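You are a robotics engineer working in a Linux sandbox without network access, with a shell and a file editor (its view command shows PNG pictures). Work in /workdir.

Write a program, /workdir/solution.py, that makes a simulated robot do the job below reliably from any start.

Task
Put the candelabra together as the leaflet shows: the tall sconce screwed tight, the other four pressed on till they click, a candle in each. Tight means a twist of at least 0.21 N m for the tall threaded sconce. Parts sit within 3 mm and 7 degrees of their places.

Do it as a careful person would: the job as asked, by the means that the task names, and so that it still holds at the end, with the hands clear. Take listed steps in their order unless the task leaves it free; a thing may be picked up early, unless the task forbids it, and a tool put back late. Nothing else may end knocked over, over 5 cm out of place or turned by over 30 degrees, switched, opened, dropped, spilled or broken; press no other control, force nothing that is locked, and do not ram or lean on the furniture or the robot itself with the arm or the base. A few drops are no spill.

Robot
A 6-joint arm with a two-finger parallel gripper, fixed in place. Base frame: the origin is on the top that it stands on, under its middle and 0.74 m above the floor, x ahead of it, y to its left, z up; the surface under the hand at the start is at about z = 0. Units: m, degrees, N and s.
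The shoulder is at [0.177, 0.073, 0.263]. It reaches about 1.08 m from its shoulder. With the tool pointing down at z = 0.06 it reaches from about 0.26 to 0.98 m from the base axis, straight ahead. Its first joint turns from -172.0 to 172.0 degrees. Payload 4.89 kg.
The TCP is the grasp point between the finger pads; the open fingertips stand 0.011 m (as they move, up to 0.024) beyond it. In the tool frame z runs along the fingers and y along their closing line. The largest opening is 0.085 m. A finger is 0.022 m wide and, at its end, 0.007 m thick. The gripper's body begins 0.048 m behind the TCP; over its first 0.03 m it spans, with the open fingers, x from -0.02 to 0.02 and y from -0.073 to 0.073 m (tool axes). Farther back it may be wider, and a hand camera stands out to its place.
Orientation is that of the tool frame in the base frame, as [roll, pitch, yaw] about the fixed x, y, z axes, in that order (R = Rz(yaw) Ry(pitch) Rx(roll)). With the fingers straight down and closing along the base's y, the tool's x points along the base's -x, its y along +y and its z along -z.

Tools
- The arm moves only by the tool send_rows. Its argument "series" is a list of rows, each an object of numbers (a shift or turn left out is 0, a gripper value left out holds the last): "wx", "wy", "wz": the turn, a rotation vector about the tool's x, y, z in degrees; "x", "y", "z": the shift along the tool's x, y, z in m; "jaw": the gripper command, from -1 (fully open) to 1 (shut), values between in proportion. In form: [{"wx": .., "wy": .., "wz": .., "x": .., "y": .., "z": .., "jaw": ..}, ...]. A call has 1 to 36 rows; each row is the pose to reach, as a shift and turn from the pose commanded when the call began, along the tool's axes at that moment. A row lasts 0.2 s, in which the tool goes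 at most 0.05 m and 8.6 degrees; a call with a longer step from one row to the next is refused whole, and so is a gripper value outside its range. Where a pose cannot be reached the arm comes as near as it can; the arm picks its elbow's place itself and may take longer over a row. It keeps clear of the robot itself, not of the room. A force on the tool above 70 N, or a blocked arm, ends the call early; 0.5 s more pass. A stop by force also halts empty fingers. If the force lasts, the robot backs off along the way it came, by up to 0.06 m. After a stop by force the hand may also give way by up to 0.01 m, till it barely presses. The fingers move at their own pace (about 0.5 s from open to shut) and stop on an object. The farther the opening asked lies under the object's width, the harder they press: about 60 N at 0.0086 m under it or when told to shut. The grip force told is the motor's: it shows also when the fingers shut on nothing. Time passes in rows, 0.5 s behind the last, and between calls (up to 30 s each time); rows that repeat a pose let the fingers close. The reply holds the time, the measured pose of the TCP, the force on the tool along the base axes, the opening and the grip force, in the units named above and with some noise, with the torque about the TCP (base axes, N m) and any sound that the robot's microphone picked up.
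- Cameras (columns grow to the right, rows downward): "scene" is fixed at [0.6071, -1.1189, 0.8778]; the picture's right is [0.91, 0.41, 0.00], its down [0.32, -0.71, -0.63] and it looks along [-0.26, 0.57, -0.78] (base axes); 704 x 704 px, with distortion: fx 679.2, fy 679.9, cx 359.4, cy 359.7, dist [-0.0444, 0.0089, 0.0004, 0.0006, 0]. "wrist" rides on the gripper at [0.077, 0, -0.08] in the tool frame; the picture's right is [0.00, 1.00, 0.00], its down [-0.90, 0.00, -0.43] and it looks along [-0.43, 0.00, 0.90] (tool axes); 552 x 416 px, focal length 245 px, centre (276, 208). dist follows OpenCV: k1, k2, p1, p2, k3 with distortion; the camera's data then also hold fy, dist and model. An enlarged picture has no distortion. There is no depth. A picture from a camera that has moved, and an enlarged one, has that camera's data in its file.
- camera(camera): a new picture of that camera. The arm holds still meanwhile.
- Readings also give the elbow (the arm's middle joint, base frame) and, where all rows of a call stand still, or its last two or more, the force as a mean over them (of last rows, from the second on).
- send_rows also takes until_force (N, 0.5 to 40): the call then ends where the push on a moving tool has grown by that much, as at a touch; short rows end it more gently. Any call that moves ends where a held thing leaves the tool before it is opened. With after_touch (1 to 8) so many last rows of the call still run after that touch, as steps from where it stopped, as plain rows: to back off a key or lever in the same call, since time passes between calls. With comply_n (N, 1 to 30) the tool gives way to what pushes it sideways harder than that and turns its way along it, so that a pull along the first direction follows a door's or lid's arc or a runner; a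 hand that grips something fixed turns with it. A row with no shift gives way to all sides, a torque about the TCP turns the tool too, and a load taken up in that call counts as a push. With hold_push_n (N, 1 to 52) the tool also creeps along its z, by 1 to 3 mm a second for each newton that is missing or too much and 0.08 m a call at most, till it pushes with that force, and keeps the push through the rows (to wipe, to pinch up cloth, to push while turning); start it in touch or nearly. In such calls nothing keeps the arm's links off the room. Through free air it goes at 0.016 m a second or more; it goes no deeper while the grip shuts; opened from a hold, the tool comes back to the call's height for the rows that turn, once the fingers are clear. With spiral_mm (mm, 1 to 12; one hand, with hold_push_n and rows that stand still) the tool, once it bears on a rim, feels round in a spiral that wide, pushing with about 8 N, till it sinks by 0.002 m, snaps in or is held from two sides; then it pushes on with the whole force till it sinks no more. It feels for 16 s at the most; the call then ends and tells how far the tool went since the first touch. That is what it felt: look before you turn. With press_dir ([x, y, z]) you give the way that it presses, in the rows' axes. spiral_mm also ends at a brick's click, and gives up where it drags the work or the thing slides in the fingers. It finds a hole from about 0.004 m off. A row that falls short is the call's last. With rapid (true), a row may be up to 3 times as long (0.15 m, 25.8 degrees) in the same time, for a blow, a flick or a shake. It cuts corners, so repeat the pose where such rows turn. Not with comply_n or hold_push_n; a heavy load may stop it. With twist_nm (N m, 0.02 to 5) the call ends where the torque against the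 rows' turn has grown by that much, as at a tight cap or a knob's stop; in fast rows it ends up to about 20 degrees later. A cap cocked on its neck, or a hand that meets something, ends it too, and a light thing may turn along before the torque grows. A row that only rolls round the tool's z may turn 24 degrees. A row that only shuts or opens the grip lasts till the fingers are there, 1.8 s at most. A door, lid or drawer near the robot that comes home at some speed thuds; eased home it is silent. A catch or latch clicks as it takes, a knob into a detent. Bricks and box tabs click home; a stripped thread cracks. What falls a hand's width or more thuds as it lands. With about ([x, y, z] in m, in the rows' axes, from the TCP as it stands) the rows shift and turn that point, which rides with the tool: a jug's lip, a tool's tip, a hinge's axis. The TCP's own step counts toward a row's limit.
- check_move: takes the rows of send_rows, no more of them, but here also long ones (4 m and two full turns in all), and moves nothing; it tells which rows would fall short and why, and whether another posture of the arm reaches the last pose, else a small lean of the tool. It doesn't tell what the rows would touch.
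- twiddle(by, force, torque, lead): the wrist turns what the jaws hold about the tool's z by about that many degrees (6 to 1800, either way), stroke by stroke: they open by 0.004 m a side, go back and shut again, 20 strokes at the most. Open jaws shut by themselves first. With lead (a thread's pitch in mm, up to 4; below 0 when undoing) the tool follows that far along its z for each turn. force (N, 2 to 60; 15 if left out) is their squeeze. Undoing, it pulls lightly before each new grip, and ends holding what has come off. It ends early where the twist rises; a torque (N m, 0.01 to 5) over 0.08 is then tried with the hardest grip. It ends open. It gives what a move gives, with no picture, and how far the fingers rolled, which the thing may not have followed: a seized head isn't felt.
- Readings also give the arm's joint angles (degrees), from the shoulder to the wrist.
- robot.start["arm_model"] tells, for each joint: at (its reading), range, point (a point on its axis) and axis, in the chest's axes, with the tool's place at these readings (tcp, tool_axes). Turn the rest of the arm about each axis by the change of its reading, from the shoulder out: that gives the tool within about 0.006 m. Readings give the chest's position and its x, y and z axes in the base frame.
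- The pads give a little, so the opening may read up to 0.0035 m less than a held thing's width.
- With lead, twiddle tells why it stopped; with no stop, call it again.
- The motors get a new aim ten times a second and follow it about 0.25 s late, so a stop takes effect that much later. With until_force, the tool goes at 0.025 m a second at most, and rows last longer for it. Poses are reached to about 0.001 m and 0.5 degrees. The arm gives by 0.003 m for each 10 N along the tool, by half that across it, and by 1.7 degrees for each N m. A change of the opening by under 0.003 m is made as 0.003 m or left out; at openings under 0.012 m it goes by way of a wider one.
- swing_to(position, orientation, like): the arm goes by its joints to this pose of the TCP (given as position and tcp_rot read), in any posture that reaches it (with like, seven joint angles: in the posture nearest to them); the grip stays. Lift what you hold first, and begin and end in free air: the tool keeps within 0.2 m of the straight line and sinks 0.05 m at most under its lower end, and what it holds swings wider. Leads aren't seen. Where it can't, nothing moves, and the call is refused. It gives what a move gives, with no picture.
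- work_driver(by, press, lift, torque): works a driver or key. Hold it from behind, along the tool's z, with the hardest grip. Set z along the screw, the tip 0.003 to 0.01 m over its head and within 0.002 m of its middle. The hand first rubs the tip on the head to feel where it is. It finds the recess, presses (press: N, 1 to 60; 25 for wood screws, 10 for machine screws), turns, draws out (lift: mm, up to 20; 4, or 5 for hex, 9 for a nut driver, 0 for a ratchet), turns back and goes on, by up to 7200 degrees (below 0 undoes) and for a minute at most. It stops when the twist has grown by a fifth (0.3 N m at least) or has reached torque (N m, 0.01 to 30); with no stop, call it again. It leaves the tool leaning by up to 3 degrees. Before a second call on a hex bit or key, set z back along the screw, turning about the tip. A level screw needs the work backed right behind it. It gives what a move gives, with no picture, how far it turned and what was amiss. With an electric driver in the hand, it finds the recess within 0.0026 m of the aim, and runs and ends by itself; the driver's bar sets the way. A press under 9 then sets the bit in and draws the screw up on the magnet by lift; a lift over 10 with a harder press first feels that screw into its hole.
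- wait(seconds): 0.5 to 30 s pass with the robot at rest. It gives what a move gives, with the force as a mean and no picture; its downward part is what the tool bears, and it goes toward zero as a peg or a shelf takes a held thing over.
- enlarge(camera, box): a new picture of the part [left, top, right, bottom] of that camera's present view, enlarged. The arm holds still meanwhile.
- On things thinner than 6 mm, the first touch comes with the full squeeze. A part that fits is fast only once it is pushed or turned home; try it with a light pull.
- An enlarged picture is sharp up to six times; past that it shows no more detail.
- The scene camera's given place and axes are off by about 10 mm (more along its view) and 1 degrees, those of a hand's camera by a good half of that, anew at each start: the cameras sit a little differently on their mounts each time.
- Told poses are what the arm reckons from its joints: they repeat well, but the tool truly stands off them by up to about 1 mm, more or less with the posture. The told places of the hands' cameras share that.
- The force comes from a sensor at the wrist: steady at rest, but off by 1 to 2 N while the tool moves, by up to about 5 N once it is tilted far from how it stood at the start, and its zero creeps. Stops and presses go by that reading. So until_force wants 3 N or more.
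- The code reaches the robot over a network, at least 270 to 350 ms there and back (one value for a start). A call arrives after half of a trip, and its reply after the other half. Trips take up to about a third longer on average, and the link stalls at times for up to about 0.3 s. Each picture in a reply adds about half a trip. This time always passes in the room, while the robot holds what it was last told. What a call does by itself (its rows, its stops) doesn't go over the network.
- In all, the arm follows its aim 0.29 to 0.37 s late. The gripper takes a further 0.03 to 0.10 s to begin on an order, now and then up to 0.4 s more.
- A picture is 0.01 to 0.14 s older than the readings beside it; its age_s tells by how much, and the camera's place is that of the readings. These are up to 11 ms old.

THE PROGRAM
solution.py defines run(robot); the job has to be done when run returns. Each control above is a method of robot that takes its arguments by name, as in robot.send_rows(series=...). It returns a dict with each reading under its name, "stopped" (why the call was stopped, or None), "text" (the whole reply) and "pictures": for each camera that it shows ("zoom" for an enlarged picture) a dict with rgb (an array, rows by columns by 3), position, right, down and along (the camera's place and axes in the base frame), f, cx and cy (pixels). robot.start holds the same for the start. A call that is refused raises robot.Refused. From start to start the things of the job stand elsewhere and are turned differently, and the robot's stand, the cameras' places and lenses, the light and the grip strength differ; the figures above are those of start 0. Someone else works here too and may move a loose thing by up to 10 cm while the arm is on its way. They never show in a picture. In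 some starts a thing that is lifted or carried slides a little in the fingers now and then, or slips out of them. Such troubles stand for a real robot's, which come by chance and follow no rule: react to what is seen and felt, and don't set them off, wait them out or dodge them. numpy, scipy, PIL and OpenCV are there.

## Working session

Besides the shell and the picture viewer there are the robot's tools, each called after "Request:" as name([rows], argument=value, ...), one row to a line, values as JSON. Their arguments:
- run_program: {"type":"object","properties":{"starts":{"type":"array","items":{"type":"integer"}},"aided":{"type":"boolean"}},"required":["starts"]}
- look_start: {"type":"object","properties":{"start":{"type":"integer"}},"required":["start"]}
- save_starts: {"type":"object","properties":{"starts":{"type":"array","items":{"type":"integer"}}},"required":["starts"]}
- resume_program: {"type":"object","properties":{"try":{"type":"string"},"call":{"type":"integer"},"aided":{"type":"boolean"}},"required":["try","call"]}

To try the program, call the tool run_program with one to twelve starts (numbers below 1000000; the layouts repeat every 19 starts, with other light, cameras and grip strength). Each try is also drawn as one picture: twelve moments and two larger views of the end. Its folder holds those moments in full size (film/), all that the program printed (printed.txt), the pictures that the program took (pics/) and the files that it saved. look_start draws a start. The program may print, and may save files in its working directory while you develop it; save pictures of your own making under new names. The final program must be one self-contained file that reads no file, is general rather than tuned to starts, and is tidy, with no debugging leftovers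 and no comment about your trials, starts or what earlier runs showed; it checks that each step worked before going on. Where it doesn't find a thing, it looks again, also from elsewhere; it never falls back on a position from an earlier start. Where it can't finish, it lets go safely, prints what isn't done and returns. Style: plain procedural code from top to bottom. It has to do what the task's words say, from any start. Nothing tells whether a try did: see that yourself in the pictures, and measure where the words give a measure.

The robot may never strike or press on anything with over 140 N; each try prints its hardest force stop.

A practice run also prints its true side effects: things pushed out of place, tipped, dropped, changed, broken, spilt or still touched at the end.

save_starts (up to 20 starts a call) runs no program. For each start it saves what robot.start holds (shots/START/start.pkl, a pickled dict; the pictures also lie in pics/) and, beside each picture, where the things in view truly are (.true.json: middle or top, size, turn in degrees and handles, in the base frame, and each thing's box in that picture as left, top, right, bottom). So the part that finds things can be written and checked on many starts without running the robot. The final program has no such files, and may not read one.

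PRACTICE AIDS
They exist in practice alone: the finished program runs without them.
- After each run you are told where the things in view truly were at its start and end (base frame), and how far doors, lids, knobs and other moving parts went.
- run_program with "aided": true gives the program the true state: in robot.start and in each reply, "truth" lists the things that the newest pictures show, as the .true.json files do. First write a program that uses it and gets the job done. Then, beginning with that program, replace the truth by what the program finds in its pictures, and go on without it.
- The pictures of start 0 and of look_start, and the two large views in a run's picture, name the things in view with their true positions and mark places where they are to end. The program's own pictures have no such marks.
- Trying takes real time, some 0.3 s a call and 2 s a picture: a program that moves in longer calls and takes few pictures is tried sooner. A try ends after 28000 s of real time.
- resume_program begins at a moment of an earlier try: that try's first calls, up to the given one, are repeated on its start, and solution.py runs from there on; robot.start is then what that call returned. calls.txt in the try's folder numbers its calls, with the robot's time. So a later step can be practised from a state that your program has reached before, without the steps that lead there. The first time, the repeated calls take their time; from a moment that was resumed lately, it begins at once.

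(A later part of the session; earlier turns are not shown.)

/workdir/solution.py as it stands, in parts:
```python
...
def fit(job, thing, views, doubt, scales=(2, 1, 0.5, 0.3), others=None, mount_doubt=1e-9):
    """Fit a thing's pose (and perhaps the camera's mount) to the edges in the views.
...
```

```bash
cd /workdir; sed -n 860,1270p solution.py
```

```text
    found, fits = sorted(found, key=lambda guess: -guess.score), []
    for guess in found[:40]:
        if guess.score > max(0.3, found[0].score - (0.3 if guess.kind in ARMS else 0.2)):
            size = max(1, guess.kind.mesh.radius / 0.08)
            doubt = (4 * size, 3, 6, 8) if guess.kind in PARTS else (30, 1, 0.1, 3)
            fits.append(fit(job, guess, views, doubt, size * np.array([3, 1.5, 0.8, 0.5]), others))
            fits[-1].score = guess.score
    best = max(fits, key=lambda found: merit(job, views, found, others) + found.score, default=None)
    return best if best and best.match > least_match else None


def in_work_area(job, point, colour):
    """Whether to seek a part here; iron does not roll, and is too like the furniture to be sought off the table."""
    if colour == 'iron' and job.table_room is not None:
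        return look_up(job.table_room, point) > 0.015
    return norm((point - SHOULDER)[:2]) < 1.25 and all(norm((point - board.T[:3, 3])[:2]) < 0.75
                                                       for board in things_of(job, BOARD))


def discover(job, view, masks, kinds):
    """Add the things of these kinds, all of one colour, that the view shows anew; tell where it only glimpses some."""
    camera, colour = view.told @ job.mount, kinds[0].colour
    per_metre = view.f * -camera[2, 2] / camera[2, 3]
    margin = cv2.getStructuringElement(cv2.MORPH_ELLIPSE, (2 * int(0.003 * per_metre) + 3,) * 2)
    unknown = cv2.dilate(covered(job, view, colour, job.things), margin)
    left = np.uint8(masks[colour]) & (1 - unknown)
    blobs, glimpses = cv2.connectedComponents(left)[1], []
    cut = np.isin(blobs, np.r_[blobs[0], blobs[-1], blobs[:, 0], blobs[:, -1]])
    for _ in range(12):
        _, depth, _, seed = cv2.minMaxLoc(cv2.distanceTransform(np.pad(left, 1), cv2.DIST_L2, 3)[1:-1, 1:-1])
        if depth < 0.003 * per_metre:
            break
        near = apply(camera, np.r_[(seed - view.centre) / view.f, 1])[0]
        found = (in_work_area(job, cast(camera[:3, 3], near, 0), colour)
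                 and identify(job, [view], masks, kinds, near, unknown, job.things))
        if found:
            unknown |= cv2.dilate(silhouette(job, view, found), margin)
            whole = not cut[seed[::-1]] or found.kind is BOARD or norm(middle_of(found) - view.target) < 0.07
            if not whole or found.sight < 0.55:
                glimpses.append(middle_of(found))
            elif all(norm(middle_of(thing) - middle_of(found)) > 0.018 for thing in job.things if thing.kind in kinds):
                add_thing(job, found.kind, found.T)
        left &= 1 - unknown
        cv2.circle(left, seed, int(2 * depth + 0.01 * per_metre), 0, -1)
    return glimpses


def refresh(job, view):
    """Bring the model up to date with a view: drop the loose parts that are gone and add the new ones."""
    masks = colour_masks(job, view)
    shapes = {thing: silhouette(job, view, thing) for thing in [view.hand, *job.things] if thing.kind is not BOARD}
    layers = np.sum(list(shapes.values()), 0)
    for part in loose_parts(job):
        shown = (shapes[part] > 0) & (layers == 1)
        in_view = in_picture(view, project(view, view.told @ job.mount, middle_of(part)), 15)[0]
        if in_view and shown.sum() > 0.5 * shapes[part].sum() and (
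                masks['bare'][shown].mean() > max(0.5, 2 * masks[part.kind.colour][shown].mean())):
            job.things.remove(part)
    return [glimpse for colour in ('iron', 'wax', 'brass', 'oak')
            for glimpse in discover(job, view, masks, [kind for kind in PARTS if kind.colour == colour])]


def study(job, views):
    """Bring the model up to date with views, and with a further one of each thing that they only glimpse."""
    for glimpse in [glimpse for view in views if view for glimpse in refresh(job, view)]:
        if all(norm(middle_of(part) - glimpse) > part.kind.mesh.radius for part in job.things if part.kind in PARTS):
            view = look_at(job, glimpse, 0.2, 0.5)
            if view:
                refresh(job, view)


def look_around(job, aim):
    study(job, [look_at(job, aim, 0.2, 0.5)])


def close_views(job, target, radius, tilt_choices, distance=None):
    """Views of a target from different sides, one for each choice of the hand's tilts."""
    views = []
    for tilts in tilt_choices:
        view = look_at(job, target, radius, distance, views, tilts)
        views += [view] if view else []
    return views


def nudged(job, guess, views, others):
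    """Fits that begin nearer to the camera than the guess, or farther, and leaning more, or less."""
    middle, level = middle_of(guess), levelled(guess.T @ turn('y', 90 * (guess.kind in ARMS)))[:3, 1]
    ray = (views[-1].told[:3, 3] - middle) / norm(views[-1].told[:3, 3] - middle)
    scales = max(1, guess.kind.mesh.radius / 0.06) * np.array([3, 1.5, 0.8])
    starts = [pose(middle + nearer * ray, tipped * level) @ pose(-middle) @ guess.T
              for nearer, tipped in zip(*grid([-0.006, 0.004, 0.014], np.radians([-15, 0, 15])))]
    return [fit(job, Record(kind=guess.kind, T=T), views, (6, 6, 10, 10), (*scales, 0.5), others) for T in starts]


def locate(job, part, least_match=0.45):
    """Measure a loose part from close by, and tell whether it is there; it may prove to be of another kind."""
    kind, target = part.kind, middle_of(part)
    views = close_views(job, target, kind.mesh.radius + 0.012, [ANY_TILT] * 2)
    if not views:
        return False
    view, others = views[-1], obstacles(job, part)
    found = identify(job, views, colour_masks(job, view), [other for other in PARTS if other.colour == kind.colour],
                     target, covered(job, view, kind.colour, others), others, 0)
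    fits = [fit(job, part, views, (4, 3, 6, 8), (3, 1.5, 0.8, 0.5), others)] + [found] * bool(found)
    for rounds in range(4):
        best = max(fits, key=lambda found: merit(job, views, found, others))
        if rounds < 3 and 0.2 < best.match < 0.75:
            fits = [best_of([guess, *nudged(job, guess, views, others)]) for guess in fits]
    if best.match < least_match or best.sight < 0.4:
        return False
    part.kind, part.T, part.match = best.kind, best.T, best.match
    level_bar = part.kind in ARMS and abs(part.T[2, 0]) < 0.02
    if tilt_of(part.T) < (8 if level_bar else 2.5):
        part.T = squared(part.T @ pose(kind.mesh.middle), pose(), 1) @ pose(-kind.mesh.middle)
    corners = apply(part.T, part.kind.mesh.corners)
    gap = (corners[:, 2] - top_under(job, corners)).min()
    if abs(gap) < 4 * MM:
        part.T = shift(z=-gap) @ part.T
        part.T = fit(job, part, views, (2, 0.01, 0.01, 2), (1.5, 0.8, 0.5), others).T
    for double in loose_parts(job):
        if double is not part and distance_to([part], middle_of(double)[None])[0] < 1 * MM:
            job.things.remove(double)
    return True


def tile_aims(job, along=(-0.33, 0, 0.33), across=(0.03, -0.24)):
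    """Points on and beside the board, row by row, from which all of it is seen."""
    rows = [[(x, y, 0) for x in along[::(-1) ** k]] for k, y in enumerate(across)]
    return list(apply(things_of(job, BOARD)[0].T, np.concatenate(rows)))


def find_part(job, kind, goal):
    """A loose part of this kind, freshly measured: one at its goal, or else the least tried and nearest.

    Where none is known, look about and then farther out.
    """
    aims, checked = tile_aims(job) + tile_aims(job, (-0.55, -0.18, 0.18, 0.55), (-0.42, -0.1, 0.2)), []
    for _ in range(40):
        while job.lost_at:
            look_around(job, job.lost_at.pop())
        options = [part for part in loose_parts(job) if part.kind.colour == kind.colour and part not in checked]
        if options:
            tries = {part: sum(norm(middle_of(part) - spot) < 0.03 for spot in job.tried_at) for part in options}
            away = {part: norm(middle_of(part) - goal) for part in options}
            part = min(options, key=lambda part: (away[part] > 0.04, part.kind is not kind, tries[part], away[part]))
            checked.append(part)
            job.tried_at.append(middle_of(part))
            least_match = max(0.55 - 0.06 * tries[part], 0.42)
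            if not (measure_foot(job, part) if part.kind is FOOT else locate(job, part, least_match)):
                forget(job, part)
            elif part.kind is kind:
                return part
        elif aims:
            look_around(job, aims.pop(0))
    raise RuntimeError(f'no {kind.name} was found')


def measure_foot(job, foot):
    """Measure the foot from all round and, while it is bare, with it the way the camera sits on the hand."""
    arms = [thing for thing in job.things if thing.parent is foot and thing.kind in ARMS]
    views = close_views(job, apply(foot.T, 0.04 * UP)[0], 0.095, [(0,)] * 4 + [(-25, 25)] * (0 if arms else 4), 0.25)
    for scales in ((5, 3, 2, 1.2, 0.7), (0.7, 0.5, 0.3)):
        found = fit(job, foot, views, (10, 10, 5, 0.01), scales, mount_doubt=1e-9 if arms else 0.005)
        if len(views) < 3 or found.match < 0.4:
            return False
        job.mount, foot.match = found.mount, found.match
        set_pose(job, foot, found.T)
        square = arms[0] if arms else Record(kind=POST, T=foot.T)
        turned = [Record(kind=square.kind, T=square.T @ turn('z', heading)) for heading in np.arange(-45, 45, 7.5)]
        best = best_of(fit(job, guess, views, (0.3, 0.3, 0.1, 8), others=[]) for guess in turned)
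        set_pose(job, foot, foot.T @ turn('z', np.degrees(rotvec_of(inverse(square.T) @ best.T)[2])))
    for arm in arms:
        set_pose(job, arm, fit(job, arm, views, (0.3, 0.1, 0.1, 4), (4, 2, 1, 0.5, 0.3)).T)
    if tilt_of(foot.T) < 1.5:
        set_pose(job, foot, squared(foot.T @ shift(z=0.06), pose(), 1) @ shift(z=-0.06))
    return True


def follow_foot(job):
    """Measure the foot again, after finding it anew if it has been moved."""
    foot = job.foot
    for _ in range(3):
        view = look_at(job, middle_of(foot), 0.2, 0.5)
        found = view and identify(job, [view], colour_masks(job, view), [FOOT], middle_of(foot),
                                  silhouette(job, view, view.hand), [])
        if found:
            set_pose(job, foot, pose(middle_of(found) - middle_of(foot)) @ foot.T)
        if measure_foot(job, foot):
            return
    raise RuntimeError('the foot is not where it was')


# ---------------------------------------------------------------- the first look round

CELL, CHART_REACH = 0.01, 1.2
CHART = np.dstack([*np.meshgrid(*[np.arange(-CHART_REACH, CHART_REACH, CELL)] * 2), np.zeros((240, 240))])


def board_aims(job):
    """Where to look for the board: where the scene camera shows the most felt, then all round."""
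    scene = job.robot.start['pictures']['scene']
    felt = colour_masks(job, Record(smooth=cv2.GaussianBlur(scene['rgb'].astype(np.float32), (0, 0), 2)))['felt']
    count, _, stats, middles = cv2.connectedComponentsWithStats(np.uint8(felt))
    aims = list(apply(turn('z', np.array([0, -50, 50, -100, 100])), np.array([0.55, 0, 0]))[:, 0])
    if count > 1:
        x, y = (middles[1 + stats[1:, cv2.CC_STAT_AREA].argmax()] - [scene['cx'], scene['cy']]) / scene['f']
        ahead = scene['position'] + x * scene['right'] + y * scene['down'] + scene['along']
        aims.insert(0, cast(scene['position'], ahead, 0))
    return aims


def leaflet_pose(job, board, views):
    """The place behind the board at which the leaflet's panel best covers the paper in the views."""
    x, y, heading = grid(np.arange(-0.25, 0.251, 0.01), np.arange(0.1, 0.301, 0.01), np.arange(-15, 16, 3))
    poses = board.T @ shift(x, y) @ turn('z', heading) @ turn('x', -LEAFLET.lean)
    across, up = grid([-1.05, -0.95, -0.5, 0, 0.5, 0.95, 1.05], [-0.04, 0.04, 0.3, 0.5, 0.7, 0.96, 1.04])
    points = apply(poses, np.c_[across, 0 * up, up] * LEAFLET.mesh.corners.max(0))
    inside, score = (np.abs(across) < 1) & (np.abs(up - 0.5) < 0.5), 0
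    for view in views:
        paper = cv2.morphologyEx(np.uint8(colour_masks(job, view)['paper']), cv2.MORPH_CLOSE, np.ones((9, 9)))
        paper, seen = mask_at(job, view, cv2.blur(np.float32(paper), (5, 5)), points)
        score += (seen * (paper - 0.3)) @ np.where(inside, 1, -1)
    return fit(job, Record(kind=LEAFLET, T=poses[score.argmax()]), views, (10, 0.5, 0.2, 2), (8, 4, 2, 1), []).T


def chart_table(job, board, views):
    """For each cell of the chart, how far it is to where the table is not seen to go on."""
    votes = 0
    for view in views:
        masks = colour_masks(job, view)
        parts = np.max([silhouette(job, view, thing) for thing in [board, *loose_parts(job)]], 0)
        top, seen = mask_at(job, view, masks['bare'] | masks['oak'] | (cv2.dilate(parts, np.ones((7, 7))) > 0), CHART)
        votes += seen * np.where(top, 1.0, -0.5)
    table = cv2.morphologyEx(np.uint8(votes > 0), cv2.MORPH_CLOSE, np.ones((5, 5)))
    return CELL * cv2.distanceTransform(table & (beyond_felt(board, CHART) < 0.26), cv2.DIST_L2, 5)


def beyond_felt(board, points):
    """How far points lie outside the felt's outline; negative inside."""
    return (np.abs((points - board.T[:3, 3]) @ board.T[:3, :2]) - BOARD.solids[0][3:5]).max(-1)


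def survey(job):
    """Find the board, the leaflet and the parts from above, and chart the table."""
    job.things, start = [Record(kind=STAND, T=pose(), parent=None)], tool_pose(job)
    follow(job, straight_leg(start, drawn_in(shift(z=max(0.42 - start[2, 3], 0)) @ start)))
    for aim in board_aims(job):
        overview = look_at(job, aim, 0.6, 0.75)
        if overview:
            discover(job, overview, colour_masks(job, overview), [BOARD])
        if things_of(job, BOARD):
            break
    else:
        raise RuntimeError('the felt board was not found')
    board = things_of(job, BOARD)[0]
    felt = colour_masks(job, overview)['felt'] & (silhouette(job, overview, board) > 0)
    job.balance = FELT / np.median(overview.smooth[felt], 0)
    leaflet = add_thing(job, LEAFLET, leaflet_pose(job, board, [overview]))
    tiles = [view for view in (look_at(job, aim, 0.2, 0.5) for aim in tile_aims(job)) if view]
    found = fit(job, board, [overview, *tiles], (30, 0.3, 0.05, 3), (15, 10, 6, 3, 2, 1), mount_doubt=0.008)
    board.T, job.mount = found.T, found.mount
    leaflet.T = leaflet_pose(job, board, [overview, *tiles])
    for hole in BOARD.holes:
        add_thing(job, CANDLE, board.T @ pose(hole))
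    study(job, tiles)
    job.table_room = chart_table(job, board, [overview, *tiles])


# ---------------------------------------------------------------- choosing grips and places

PLAY = 8 * MM
APPROACH = 0.075
HOVER = 0.06
MOST_TILT = 62


@cache
def grips_for(kind, hold):
    """Tool poses in a part's frame that grip it by this hold, with a cost for each."""
    width, low, high = MM * np.array(hold[:3])
    offsets = MM * np.array([0, -7, 7, -14, 14] if kind.mesh.round else [0, -25, 25, -50, 50, -75, 75])
    offset, lean, depth = grid(offsets, np.arange(-180, 180, 7.5), (1, 0.6, 0.2))
    aside, along = (offset, 0) if kind.mesh.round else (0, offset)
    pad = turn('y', 180 + lean) @ shift(aside, 0, depth * ((high - low) / 2 - 1.5 * MM))
    T = shift(along, 0, (low + high) / 2) @ turn('x', hold[3]) @ pad @ shift(z=-fingertip(width))
    way_in = shift(z=1) @ T[:, None] @ shift(z=-np.linspace(0, 0.03, 4))
    gap = distance_to([Record(kind=kind, T=shift(z=1))], apply(way_in, hand_points(width + PLAY)[0])).min((1, 2))
    sound = ((gap > 0.5 * MM) & (np.abs(aside * np.cos(np.radians(lean))) < 7.5 * MM)
             & ((np.abs(aside) < 8 * MM) | (hold[3] == 0)))
    cost = np.abs(along) / 0.025 + np.abs(aside) / 0.005 + np.abs(lean) / 90 + 1.5 * (1 - depth)
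    return Record(T=T[sound], width=width, central=offset[sound] == 0, cost=cost[sound])


def room_for_hand(things, poses, width, rise, margin):
    """Which tool poses leave room for the hand: there, straight above and on the way out along the fingers."""
    good = np.ones(len(poses), bool)
    moves = [(0, back) for back in (0, APPROACH, 0.05, 0.03, 0.012)] + [(up, 0) for up in np.linspace(rise, 0.012, 4)]
    for up, back in moves:
        at = shift(z=up) @ poses[good] @ shift(z=-back)
        good[good] = in_reach(joints_for(at)) & (clearance(things, at, width) > (margin if up or back else 0.8 * MM))
    return good


def make_places(poses, cost=0.0, rise=0.03, final=False, onward=None):
    """Poses for a part, with the room it needs above them and the tool poses that must be able to take it on."""
    return Record(poses=poses, cost=cost, rise=rise, final=final, onward=onward)


def best_place(job, part, places, grip, width):
    """The best of the places for a part held by this grip, or None."""
    poses, others = places.poses @ grip, obstacles(job, part)
    q = joints_for(poses)
    cost = places.cost + effort(job, q, 0.2)
    if places.final:
        entry = places.poses[0, :3, 3] + part.kind.depth * MM * UP
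        cost += blocked_sight(job, shift(z=places.rise) @ poses, entry, 0.02) + (part.kind is TALL_SCONCE) * q[:, 5]
    usable = np.flatnonzero(in_reach(q) & (tilt_of(poses) > 180 - MOST_TILT))
    order = usable[np.argsort(cost[usable])][:96]
    for margin in (5 * MM, 1 * MM):
        for batch in np.array_split(order, len(order) // 12 + 1):
            for k in batch[room_for_hand(others, poses[batch], width + PLAY, places.rise, margin)]:
                if places.onward is None or room_for_hand(others, places.onward[k], width + PLAY, 0.03, -0.01).any():
                    return places.poses[k]
    return None


def plan_grip(job, part, places):
    """The best way to take a part so that the hand can also leave it at one of the places, or None."""
    kind, others = part.kind, obstacles(job, part)
    frames = (levelled(part.T) if kind.symmetry < 90 else part.T) @ turn('z', np.arange(0, 360, kind.symmetry))
    if not len(places.poses):
        return None
    for hold in kind.holds[:1] if places.final else kind.holds:
        grips, leads_on = grips_for(kind, hold), {}
        spins, ids = grid(range(len(frames)), range(len(grips.T)))
        poses = frames[spins] @ grips.T[ids]
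        q, tilt = joints_for(poses), 180 - tilt_of(poses)
        end_tilt = 180 - tilt_of(places.poses[[0, -1], None] @ grips.T).max(0)[ids]
        cost = grips.cost[ids] + (tilt / 40) ** 2 + (end_tilt / 40) ** 2 + 4 * np.abs(poses[:, 2, 1])
        cost += effort(job, q, 0.2)
        usable = in_reach(q) & (np.maximum(tilt, end_tilt) < MOST_TILT)
        if places.final:
            usable &= grips.central[ids] & (end_tilt < (48 if kind is CANDLE else 5))
        order = np.flatnonzero(usable)[np.argsort(cost[usable])]
        for play, margin in ((PLAY, 5 * MM), (PLAY, 1 * MM), (PLAY / 2, 1 * MM)):
            for batch in np.array_split(order, len(order) // 24 + 1):
                for k in batch[room_for_hand(others, poses[batch], grips.width + play, 0.03, margin)]:
                    if ids[k] not in leads_on:
                        leads_on[ids[k]] = best_place(job, part, places, grips.T[ids[k]], grips.width) is not None
                    if leads_on[ids[k]]:
                        return Record(frame=frames[spins[k]], grip=grips.T[ids[k]], width=grips.width, play=play,
                                      shallow=0 < abs(hold[3]) < 20)
    return None


def look_up(chart, points):
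    cells = np.clip(np.rint((points + CHART_REACH) / CELL).astype(int), 0, len(chart) - 1)
    return chart[cells[..., 1], cells[..., 0]]


def chart_gaps(things):
    """For each cell of the chart, how far it is to the nearest of the things, seen from above."""
    outlines = [(apply(thing.T, solid_points(solid, 0.03))[:, :2] + CHART_REACH) / CELL
                for thing in things for solid in thing.kind.solids[thing.kind is BOARD:]]
    return CELL * cv2.distanceTransform(1 - paint(CHART.shape[:2], outlines), cv2.DIST_L2, 5)


def table_spots(job, room):
    """Poses spread over the table and the felt, this far from the table's edge at least."""
    spots = CHART[::2, ::2][job.table_room[::2, ::2] > room]
    return pose(spots + top_under(job, spots)[:, None] * UP)


def lies_flat(job, points):
    """Whether sets of points are wholly over the felt or wholly beside it."""
    beyond = beyond_felt(things_of(job, BOARD)[0], points)
    return (beyond.max(-1) < -3 * MM) | (beyond.min(-1) > 4 * MM)


def awkwardness(points):
    """A cost for points too near to the arm or too far from it for easy work."""
    return 10 * np.maximum(np.abs(norm((points - SHOULDER)[..., :2]) - 0.6) - 0.12, 0)


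def rest_places(job, part, tilt):
    """Free flat places where a part can be set down at this tilt, clear of where the candelabra will be.

    An arm that is not pins up is let go nearer to that, just over the table, so that it tips into its next rest.
    """
    kind = part.kind
    tipped = kind in ARMS and tilt > 0
    rests = shift(z=0.008 * tipped) @ rest_poses(kind, tilt - 38 * tipped, np.arange(0, 360, 15))
    poses = (table_spots(job, 0.1)[::2, None] @ rests).reshape(-1, 4, 4)
    corners = kind.mesh.corners
    points = apply(poses, corners[::len(corners) // 16 | 1] if kind.mesh.round else load_points(kind)[::7])
    gap = look_up(chart_gaps(obstacles(job, part)), points).min(1)
    if job.foot:
        gap = np.minimum(gap, norm((points - job.foot.T[:3, 3])[..., :2]).min(1) - 0.135)
    spot = poses[:, :3, 3]
    off_felt = top_under(job, spot) == 0
    cost = 50 * np.maximum(0.1 - gap, 0) + awkwardness(spot) + norm(spot - middle_of(part)) + 0.2 * off_felt
    usable = lies_flat(job, points) & (gap > 0.03) & (look_up(job.table_room, points).min(1) > 0.05)
    if tipped or not tilt:
        return make_places(poses[usable], cost[usable])
    leaning = pose(kind.mesh.middle) @ turn('y', 225 - tilt) @ shift(z=-0.03)
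    onward = poses[:, None] @ leaning @ turn('z', np.array([0, 180]))
    usable = np.tile(np.flatnonzero(usable & in_reach(joints_for(onward), 3).any(1)), 2)
    either_way = turn('z', np.repeat([0, 180], len(usable) // 2))
    return make_places(poses[usable] @ either_way, cost[usable], onward=onward[usable])
```

```bash
cd /workdir; sed -n 1270,1660p solution.py
```

```text
def seat_pose(seat):
    return seat.on.part.T @ seat.offset


def seat_places(seat):
    poses = seat_pose(seat) @ turn('z', np.arange(0, 360, seat.kind.symmetry))
    return make_places(poses, rise=seat.kind.depth * MM + HOVER, final=True)


def foot_place(job):
    """Where the foot should stand, its x along the long arm, and whether that is where it stands now.

    It has to stand flat to take the pressing, with every sconce in reach and the other things clear of
    the arms.
    """
    foot, gaps = job.foot, chart_gaps(obstacles(job, job.foot))
    poses = np.concatenate([foot.T @ turn('z', np.array([0, 90])),
                            (table_spots(job, 0.16)[:, None] @ turn('z', np.arange(0, 180, 15))).reshape(-1, 4, 4)])
    stays, spot = np.arange(len(poses)) < 2, poses[:, :3, 3]
    sconces = apply(poses, MM * np.array([(0, 0, 0), (LONG_ARM.pin, 0, 0), (-LONG_ARM.pin, 0, 0),
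                                          (0, SHORT_ARM.pin, 0), (0, -SHORT_ARM.pin, 0)]))
    gap = (look_up(gaps, sconces) - [0.075, 0.023, 0.023, 0.023, 0.023]).min(1)
    way = look_up(gaps, np.linspace(foot.T[:3, 3], spot, 12)).min(0)
    narrow, uphill = way < min(0.085, look_up(gaps, foot.T[:3, 3]) - 0.005), spot[:, 2] > foot.T[2, 3] + 6 * MM
    cost = (60 * np.maximum(0.09 - gap, 0) + awkwardness(sconces).max(1) + 4 * norm(spot - foot.T[:3, 3])
            + 4 * narrow + uphill - 3 * stays)
    rim = spot[:, None] + apply(turn('z', np.arange(0, 360, 15)), np.array([0.075, 0, 0]))[:, 0]
    usable = np.flatnonzero(lies_flat(job, rim) & (tilt_of(poses) < 1.5) & (gap > 0.025))
    upright = turn('z', np.arange(0, 360, 60)) @ turn('y', 180)
    for k in usable[np.argsort(cost[usable])][:200]:
        if all(room_for_hand(obstacles(job, foot), pose(sconce + 0.11 * UP) @ upright, 0.04, 0.2, 0.01).any()
               for sconce in sconces[k]):
            return poses[k], stays[k]
    raise RuntimeError('there is no room for the candelabra')


# ---------------------------------------------------------------- handling parts

def second_look(job, thing, doubt, scales=(1.5, 0.8, 0.5, 0.3), target=None, radius=None):
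    """Fit a thing to a new picture taken from where the hand is."""
    view = photograph(job, middle_of(thing) if target is None else target, radius or thing.kind.mesh.radius + 0.012)
    seen = fit(job, thing, [view], doubt, scales)
    return seen


def grip_part(job, part, plan):
    """Close the fingers on a part, after a last look to see that it is still there.

    A slightly rolled grip on a flat part is shallow on one side, so there the fingers go down until they touch.
    """
    name, part.T = part.kind.name, plan.frame
    set_fingers(job, plan.width + plan.play)
    go_to(job, part.T @ plan.grip @ shift(z=-APPROACH))
    seen = second_look(job, part, (1, 0.1, 0.3, 0.5))
    if seen.match < 0.65 * part.match or norm(middle_of(seen) - middle_of(part)) > 4 * MM:
        raise RuntimeError(f'the {name} is not where it was')
    goal = seen.T @ plan.grip
    settle_at(job, goal @ shift(z=-APPROACH))
    if feel_to(job, goal, 6) and norm((tool_pose(job) - goal)[:3, 3]) > 2 * MM:
        raise RuntimeError(f'the fingers met something on the way to the {name}')
    settle_at(job, goal)
    if plan.shallow:
        feel_to(job, shift(z=-4 * MM) @ goal, 3)
    set_fingers(job, 0)
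    if not -3.5 * MM < job.reading['width'] - plan.width < 2 * MM:
        raise RuntimeError(f'the fingers did not close on the {name} as they should')
    job.held, job.held_width = part, plan.width
    job.grasp = pose((inverse(tool_pose(job)) @ goal)[:3, 3] * [1, 0, 1]) @ inverse(plan.grip)


def let_go(job):
    """Open the fingers a little and draw them back."""
    width = job.held_width if job.held else job.reading['width']
    job.held = None
    set_fingers(job, width + PLAY)
    feel_to(job, drawn_in(tool_pose(job) @ shift(z=-APPROACH)), 10)


def lift(job):
    """Raise the held part by feel, as far as there is room above it; if it does not come free, leave it there."""
    name, start, heights = job.held.kind.name, tool_pose(job), np.linspace(0.012, 0.075, 8)
    gap = clearance(obstacles(job), shift(z=heights) @ start, job.held_width, held_points(job))
    blocked = np.cumsum((gap < 0) & (np.cumsum(gap > 0) > 0))
    if feel_to(job, shift(z=heights[np.argmax(np.minimum(gap, 2 * MM) + heights * MM - blocked)]) @ start, 9):
        feel_to(job, start, 4)
        let_go(job)
        raise RuntimeError(f'the {name} does not come free')


def measure_grasp(job):
    """See how the held part sits in the fingers, in which it may have slid."""
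    part = job.held
    view = photograph(job, middle_of(part), part.kind.mesh.radius + 0.015)
    held = fit(job, part, [view], (0.4, 1.5, 0.4, 0.4), (1, 0.5, 0.3))
    lower = [Record(kind=part.kind, T=shift(z=-drop) @ part.T) for drop in (0, 0.01, 0.02, 0.03, 0.04)]
    slid = best_of(fit(job, guess, [view], (4, 6, 8, 2), (5, 3, 1.5, 0.8, 0.5, 0.3), obstacles(job)) for guess in lower)
    seen = slid if slid.match > held.match + 0.15 else held
    part.T, job.grasp = seen.T, inverse(tool_pose(job)) @ seen.T


def set_down(job):
    """Stand the held part on a free flat spot, as nearly upright as the hand can; the fingers may touch first."""
    part, grip = job.held, inverse(job.grasp)
    for above, tilt in zip(*grid((0.003, 0.015), part.kind.rests)):
        places = rest_places(job, part, tilt)
        places.poses = shift(z=above) @ places.poses
        place = best_place(job, part, places, grip, job.held_width)
        if place is not None:
            goal = shift(z=-above) @ place @ grip
            go_to(job, shift(z=above + 0.03) @ goal)
            if not feel_to(job, shift(z=-0.012) @ goal, 4):
                raise RuntimeError(f'there is nothing under the {part.kind.name}')
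            part.T = pose((tool_pose(job) - goal)[:3, 3] * [1, 1, 0]) @ goal @ job.grasp
            return let_go(job)
    raise RuntimeError(f'there is no place to put the {part.kind.name} down')


def move_to_better_rest(job, part):
    """Move a part that cannot be gripped for fitting to a free spot, turning it towards upright.

    Where it cannot be gripped at all, the nearest of the parts that hem it in is moved instead.
    """
    away = {other: norm((middle_of(other) - middle_of(part))[:2]) for other in loose_parts(job)}
    for other in sorted(away, key=away.get):
        if other is part or away[other] < 0.15 and locate(job, other):
            for tilt in other.kind.rests:
                plan = plan_grip(job, other, rest_places(job, other, tilt))
                if plan:
                    grip_part(job, other, plan)
                    lift(job)
                    return set_down(job)
    raise RuntimeError(f'the {part.kind.name} cannot be gripped where it lies')


def move_foot(job, place):
    """Carry the foot just clear of the table, so that it only slides if the grip is too weak for it."""
    foot = job.foot
    places = make_places(place @ turn('z', np.arange(0, 360, 90)))
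    plan = plan_grip(job, foot, places)
    if not plan:
        raise RuntimeError('the foot cannot be gripped where it stands')
    grip_part(job, foot, plan)
    start, goal = tool_pose(job), best_place(job, foot, places, plan.grip, plan.width) @ plan.grip
    height = max(start[2, 3], goal[2, 3]) + 0.022
    first, last = (shift(z=height - T[2, 3]) @ T for T in (start, goal))
    feel_to(job, first, 40)
    if leg_is_clear(obstacles(job), straight_leg(first, last), plan.width, held_points(job), True):
        feel_to(job, last, 30)
    else:
        travel(job, last)
    feel_to(job, shift(z=goal[2, 3] - 0.012 - tool_pose(job)[2, 3]) @ tool_pose(job), 12)
    let_go(job)


# ---------------------------------------------------------------- the steps of the leaflet

MISHAPS = (RuntimeError, ValueError, cv2.error)
SIDESTEPS = [(1, 1), (-1, -1), (1, -1), (-1, 1), (2, 0), (-2, 0), (0, 2), (0, -2), (0, 0)]


def stand_foot(job):
    """See to it that the foot stands flat with room round it."""
    job.foot = job.foot or find_part(job, FOOT, tool_pose(job)[:3, 3])
    for _ in range(4):
        place, stays = foot_place(job)
        if stays:
            job.foot.T = job.foot_place = place
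            return job.foot
        move_foot(job, place)
        if not measure_foot(job, job.foot):
            follow_foot(job)
    raise RuntimeError('the foot does not stand well')


def misfit(seat, part):
    """How far a part is from its seat: sideways, in height and in angle."""
    offset = inverse(seat_pose(seat)) @ part.T
    heading = 0 if part.kind.mesh.round else np.degrees(np.arcsin(min(abs(offset[1, 0]), 1)))
    return norm(offset[:2, 3]), offset[2, 3], max(tilt_of(offset), heading)


def bring_over(job, seat):
    """Carry the held part to just above its seat, and line it up there by sight."""
    part, parent, depth = job.held, seat.on.part, seat.kind.depth * MM
    place = best_place(job, part, seat_places(seat), inverse(job.grasp), job.held_width)
    if place is None:
        raise RuntimeError(f'the seat of the {part.kind.name} is out of reach')
    offset = inverse(parent.T) @ place
    go_to(job, shift(z=depth + HOVER) @ place @ inverse(job.grasp))
    target, radius = (None, None) if parent.kind.mesh.round else (place[:3, 3], 0.045)
    doubt = (1.2, 0.3, 0.2, 0.5 if parent.kind.mesh.round else 2)
    seen = second_look(job, parent, doubt, (2.5, 1.5, 0.8, 0.5, 0.3), target, radius)
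    if seen.match < 0.4:
        raise RuntimeError(f'the {parent.kind.name} is not where it was')
    set_pose(job, parent, seen.T)
    measure_grasp(job)
    home = parent.T @ offset @ inverse(job.grasp)
    settle_at(job, shift(z=depth + HOVER) @ home)
    if not feel_to(job, shift(z=depth + 8 * MM) @ home, 4):
        settle_at(job, shift(z=depth + 8 * MM) @ home)


def sinks_in(job, seat):
    """Lower the held part, giving way sideways, for as long as it goes; tell whether it came down to its seat."""
    part = job.held
    for _ in range(5):
        if not feel_to(job, shift(z=-misfit(seat, part)[1] - 6 * MM) @ tool_pose(job), 4):
            raise RuntimeError(f'the {part.kind.name} has missed its seat')
        touched = misfit(seat, part)[1]
        bear_down(job, 8, hold_push_n=5, comply_n=2)
        sideways, height, _ = misfit(seat, part)
        if touched - height < 2 * MM:
            break
    return height < part.kind.slack * MM and sideways < 8 * MM


def lower_onto(job, seat):
    """Put the held part on its seat; where it catches, lift it, see if it has slid, and try a little to one side."""
    part = job.held
    above = shift(z=(part.kind.depth + 4) * MM - misfit(seat, part)[1]) @ job.aim @ job.grasp
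    for x, y in SIDESTEPS:
        if sinks_in(job, seat):
            return
        feel_to(job, shift(z=max((above - part.T)[2, 3], 4 * MM)) @ job.aim, 12)
        measure_grasp(job)
        goal = shift(x * MM, y * MM) @ above @ inverse(job.grasp)
        if feel_to(job, goal, 6):
            raise RuntimeError(f'something is in the way of the {part.kind.name}')
        settle_at(job, goal)
    raise RuntimeError(f'the {part.kind.name} does not go onto its seat')


def press_on(job):
    """Press the held sconce ever harder until it clicks; if no click is heard, try it with a light pull."""
    for force in (16, 24, 30, 36, 42, 48, 52):
        bear_down(job, 12, hold_push_n=force, comply_n=3)
        if job.clicked:
            break
    bear_down(job, 12, hold_push_n=1, comply_n=2)
    if not job.clicked and not feel_to(job, shift(z=5 * MM) @ job.aim, 3):
        raise RuntimeError('the drip sconce does not click on')


def screw_on(job, seat, grip):
    """Run the sconce down from the start of its thread, turning it from right above, and tighten it."""
    part, job.held = job.held, None
    set_fingers(job, job.held_width + PLAY)
    settle_at(job, squared(part.T, seat_pose(seat), UP) @ grip)
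    for _ in range(9):
        if take_reading(job, job.robot.twiddle(by=360, force=30, torque=0.42, lead=1.25))['stopped']:
            break
    set_fingers(job, 0)
    part.T = tool_pose(job) @ inverse(grip)
    if not any(send(job, job.aim @ turn('z', np.arange(0.5, 15, 0.5)), twist_nm=0.4)['stopped'] for _ in range(2)):
        raise RuntimeError('the tall sconce does not come tight')


def sits_in(seat, part):
    sideways, height, angle = misfit(seat, part)
    return part.kind is seat.kind and sideways < 3.5 * MM and abs(height) < 3 * MM and angle < 6


def is_seated(job, seat, part):
    """Whether a look from the hand's place, or failing that a closer one, shows the part in its seat."""
    seen = second_look(job, part, (1.2, 1.5, 1.5, 2))
    if seen.match > 0.5 and sits_in(seat, seen):
        part.T = seen.T
        return True
    return locate(job, part) and sits_in(seat, part)


def fit_part(job, seat):
    """Fetch a part for this seat, put it there and make it fast; after a mishap, look for it at the seat first."""
    goal = apply(seat_pose(seat), seat.kind.mesh.middle)[0]
    if job.shunned and all(norm(middle_of(part) - goal) > 0.04 for part in loose_parts(job)):
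        add_thing(job, seat.kind, seat_pose(seat))
    for _ in range(10):
        part = find_part(job, seat.kind, goal)
        plan = plan_grip(job, part, seat_places(seat))
        if plan:
            break
        move_to_better_rest(job, part)
    else:
        raise RuntimeError(f'the {seat.kind.name} cannot be gripped for fitting')
    sideways, height, angle = misfit(seat, part)
    grip_part(job, part, plan)
    job.clicked = False
    if sideways > 3 * MM or height > seat.kind.slack * MM or angle > 6:
        lift(job)
        bring_over(job, seat)
    lower_onto(job, seat)
    if part.kind is DRIP_SCONCE:
        press_on(job)
    if part.kind is TALL_SCONCE:
        screw_on(job, seat, plan.grip)
    let_go(job)
    part.T = squared(part.T, seat_pose(seat), [1, 1, 0])
    if not is_seated(job, seat, part):
        raise RuntimeError(f'the {seat.kind.name} does not sit right')
    part.T, part.parent = squared(part.T, seat_pose(seat), [1, 1, 0]), seat.on.part
    if part.kind is TALL_SCONCE:
        measure_foot(job, job.foot)
    return part


def put_down_safely(job):
    """Get the hand empty and clear."""
    if job.held and job.held is not job.foot:
        if not feel_to(job, drawn_in(shift(z=0.075) @ tool_pose(job)), 9):
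            look_around(job, tool_pose(job)[:3, 3] * [1, 1, 0])
            measure_grasp(job)
            return set_down(job)
    let_go(job)


def persist(job, step, *details):
    """Do a step; after a mishap empty the hand, look things over and try again."""
    job.shunned = []
    for attempt in range(8):
        try:
            if attempt:
                job.shunned.append(job.goal)
                job.lost_at.append(tool_pose(job)[:3, 3] * [1, 1, 0])
                put_down_safely(job)
                if job.foot:
                    follow_foot(job)
                    moved = norm((job.foot.T - job.foot_place)[:3, 3]) > 0.01
                    if moved and not any(thing.parent for thing in job.things):
                        stand_foot(job)
            return step(job, *details)
        except (*MISHAPS, job.robot.Refused) as mishap:
            print(f'Trying again: {mishap}.')
    raise RuntimeError('too many mishaps')


def plan_seats():
    """The seats in the leaflet's order: which kind goes where on the part of which other seat."""
    def seat(kind, on, z, x=0, heading=0):
        return Record(kind=kind, on=on, offset=shift(x * MM, 0, z * MM) @ turn('z', heading), part=None)

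    foot = seat(FOOT, None, 0)
    long_arm, short_arm = seat(LONG_ARM, foot, 56), seat(SHORT_ARM, foot, 98, heading=90)
    tall = seat(TALL_SCONCE, foot, 108)
    drips = [seat(DRIP_SCONCE, arm, 10, side * arm.kind.pin) for arm in (short_arm, long_arm) for side in (1, -1)]
    candles = [seat(CANDLE, drip, 12) for drip in drips[::-1]] + [seat(CANDLE, tall, 21)]
    return [foot, long_arm, seat(BEAD, foot, 66), short_arm, tall, *drips, *candles]


def check_candles(job, seats):
    """Look at each candle once more, and mark its seat as empty if it is no longer in it."""
    for seat in seats:
        if seat.kind is CANDLE and seat.part:
            look_at(job, middle_of(seat.part), 0.08)
            if not is_seated(job, seat, seat.part):
                seat.part.parent, seat.part = None, None


def run(robot):
    """Look round, fill the seats one by one, check the candles, and take the hand clear."""
    job = Record(robot=robot, reading=robot.start, things=[], foot=None, held=None, clicked=False, table_room=None,
                 mount=pose(), balance=1.0, told_gaps=[], lost_at=[], tried_at=[], dice=np.random.default_rng(0))
    job.aim = job.goal = job.foot_place = tool_pose(job)
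    seats = plan_seats()
    try:
        persist(job, survey)
        for _ in range(3):
            for seat in seats:
                if not seat.part:
                    seat.part = persist(job, fit_part, seat) if seat.on else persist(job, stand_foot)
            persist(job, check_candles, seats)
            if all(seat.part for seat in seats):
                break
    except RuntimeError as mishap:
        print(f'Giving up: {mishap}.')
    try:
        if job.held:
            put_down_safely(job)
        travel(job, drawn_in(shift(z=max(0.4 - tool_pose(job)[2, 3], 0)) @ tool_pose(job)))
    except (*MISHAPS, robot.Refused) as mishap:
        print(f'The hand may not be clear: {mishap}.')
    missing = [seat.kind.name for seat in seats if not seat.part]
    print('Not fitted: ' + ', '.join(missing) + '.' if missing else 'The candelabra is put together.')
```

```bash
cd /workdir; cat tmp/final.sh; grep -n -A6 "^def second_look" src/*.py; python - <<'E'
s=open('solution.py').read()
old="    seen = fit(job, thing, [view], doubt, scales)\n    return seen\n"
assert s.count(old)==1
open('solution.py','w').write(s.replace(old,"    return fit(job, thing, [view], doubt, scales)\n"))
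E
diff solution.py bak/solution_058.py; python -m py_compile solution.py && echo ok; cp solution.py bak/solution_059.py
python - <<'E'
import ast
t=ast.parse(open('/workdir/solution.py').read())
for f in ast.walk(t):
    if isinstance(f,ast.FunctionDef) and len(f.body)>1:
        a,b=f.body[-2:]
        if isinstance(a,ast.Assign) and isinstance(b,ast.Return) and isinstance(b.value,ast.Name) and isinstance(a.targets[0],ast.Name) and a.targets[0].id==b.value.id: print('assign-return',f.name)
E
```

```text
cd /workdir; cat src/[a-y]_*.py | grep -v '# dev$' > solution.py
python3 -c "import ast;ast.parse(open('solution.py').read())"; wc solution.py
src/h_steps.py:5:def second_look(job, thing, doubt, scales=(1.5, 0.8, 0.5, 0.3), target=None, radius=None):
src/h_steps.py-6-    """Fit a thing to a new picture taken from where the hand is."""
src/h_steps.py-7-    view = photograph(job, middle_of(thing) if target is None else target, radius or thing.kind.mesh.radius + 0.012)
src/h_steps.py-8-    seen = fit(job, thing, [view], doubt, scales)
src/h_steps.py-9-    note(job, 'second', seen, [view], ((middle_of(seen) - middle_of(thing)) / MM).round(1))  # dev
src/h_steps.py-10-    return seen
src/h_steps.py-11-
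1312c1312,1313
<     return fit(job, thing, [view], doubt, scales)
---
>     seen = fit(job, thing, [view], doubt, scales)
>     return seen
ok
```

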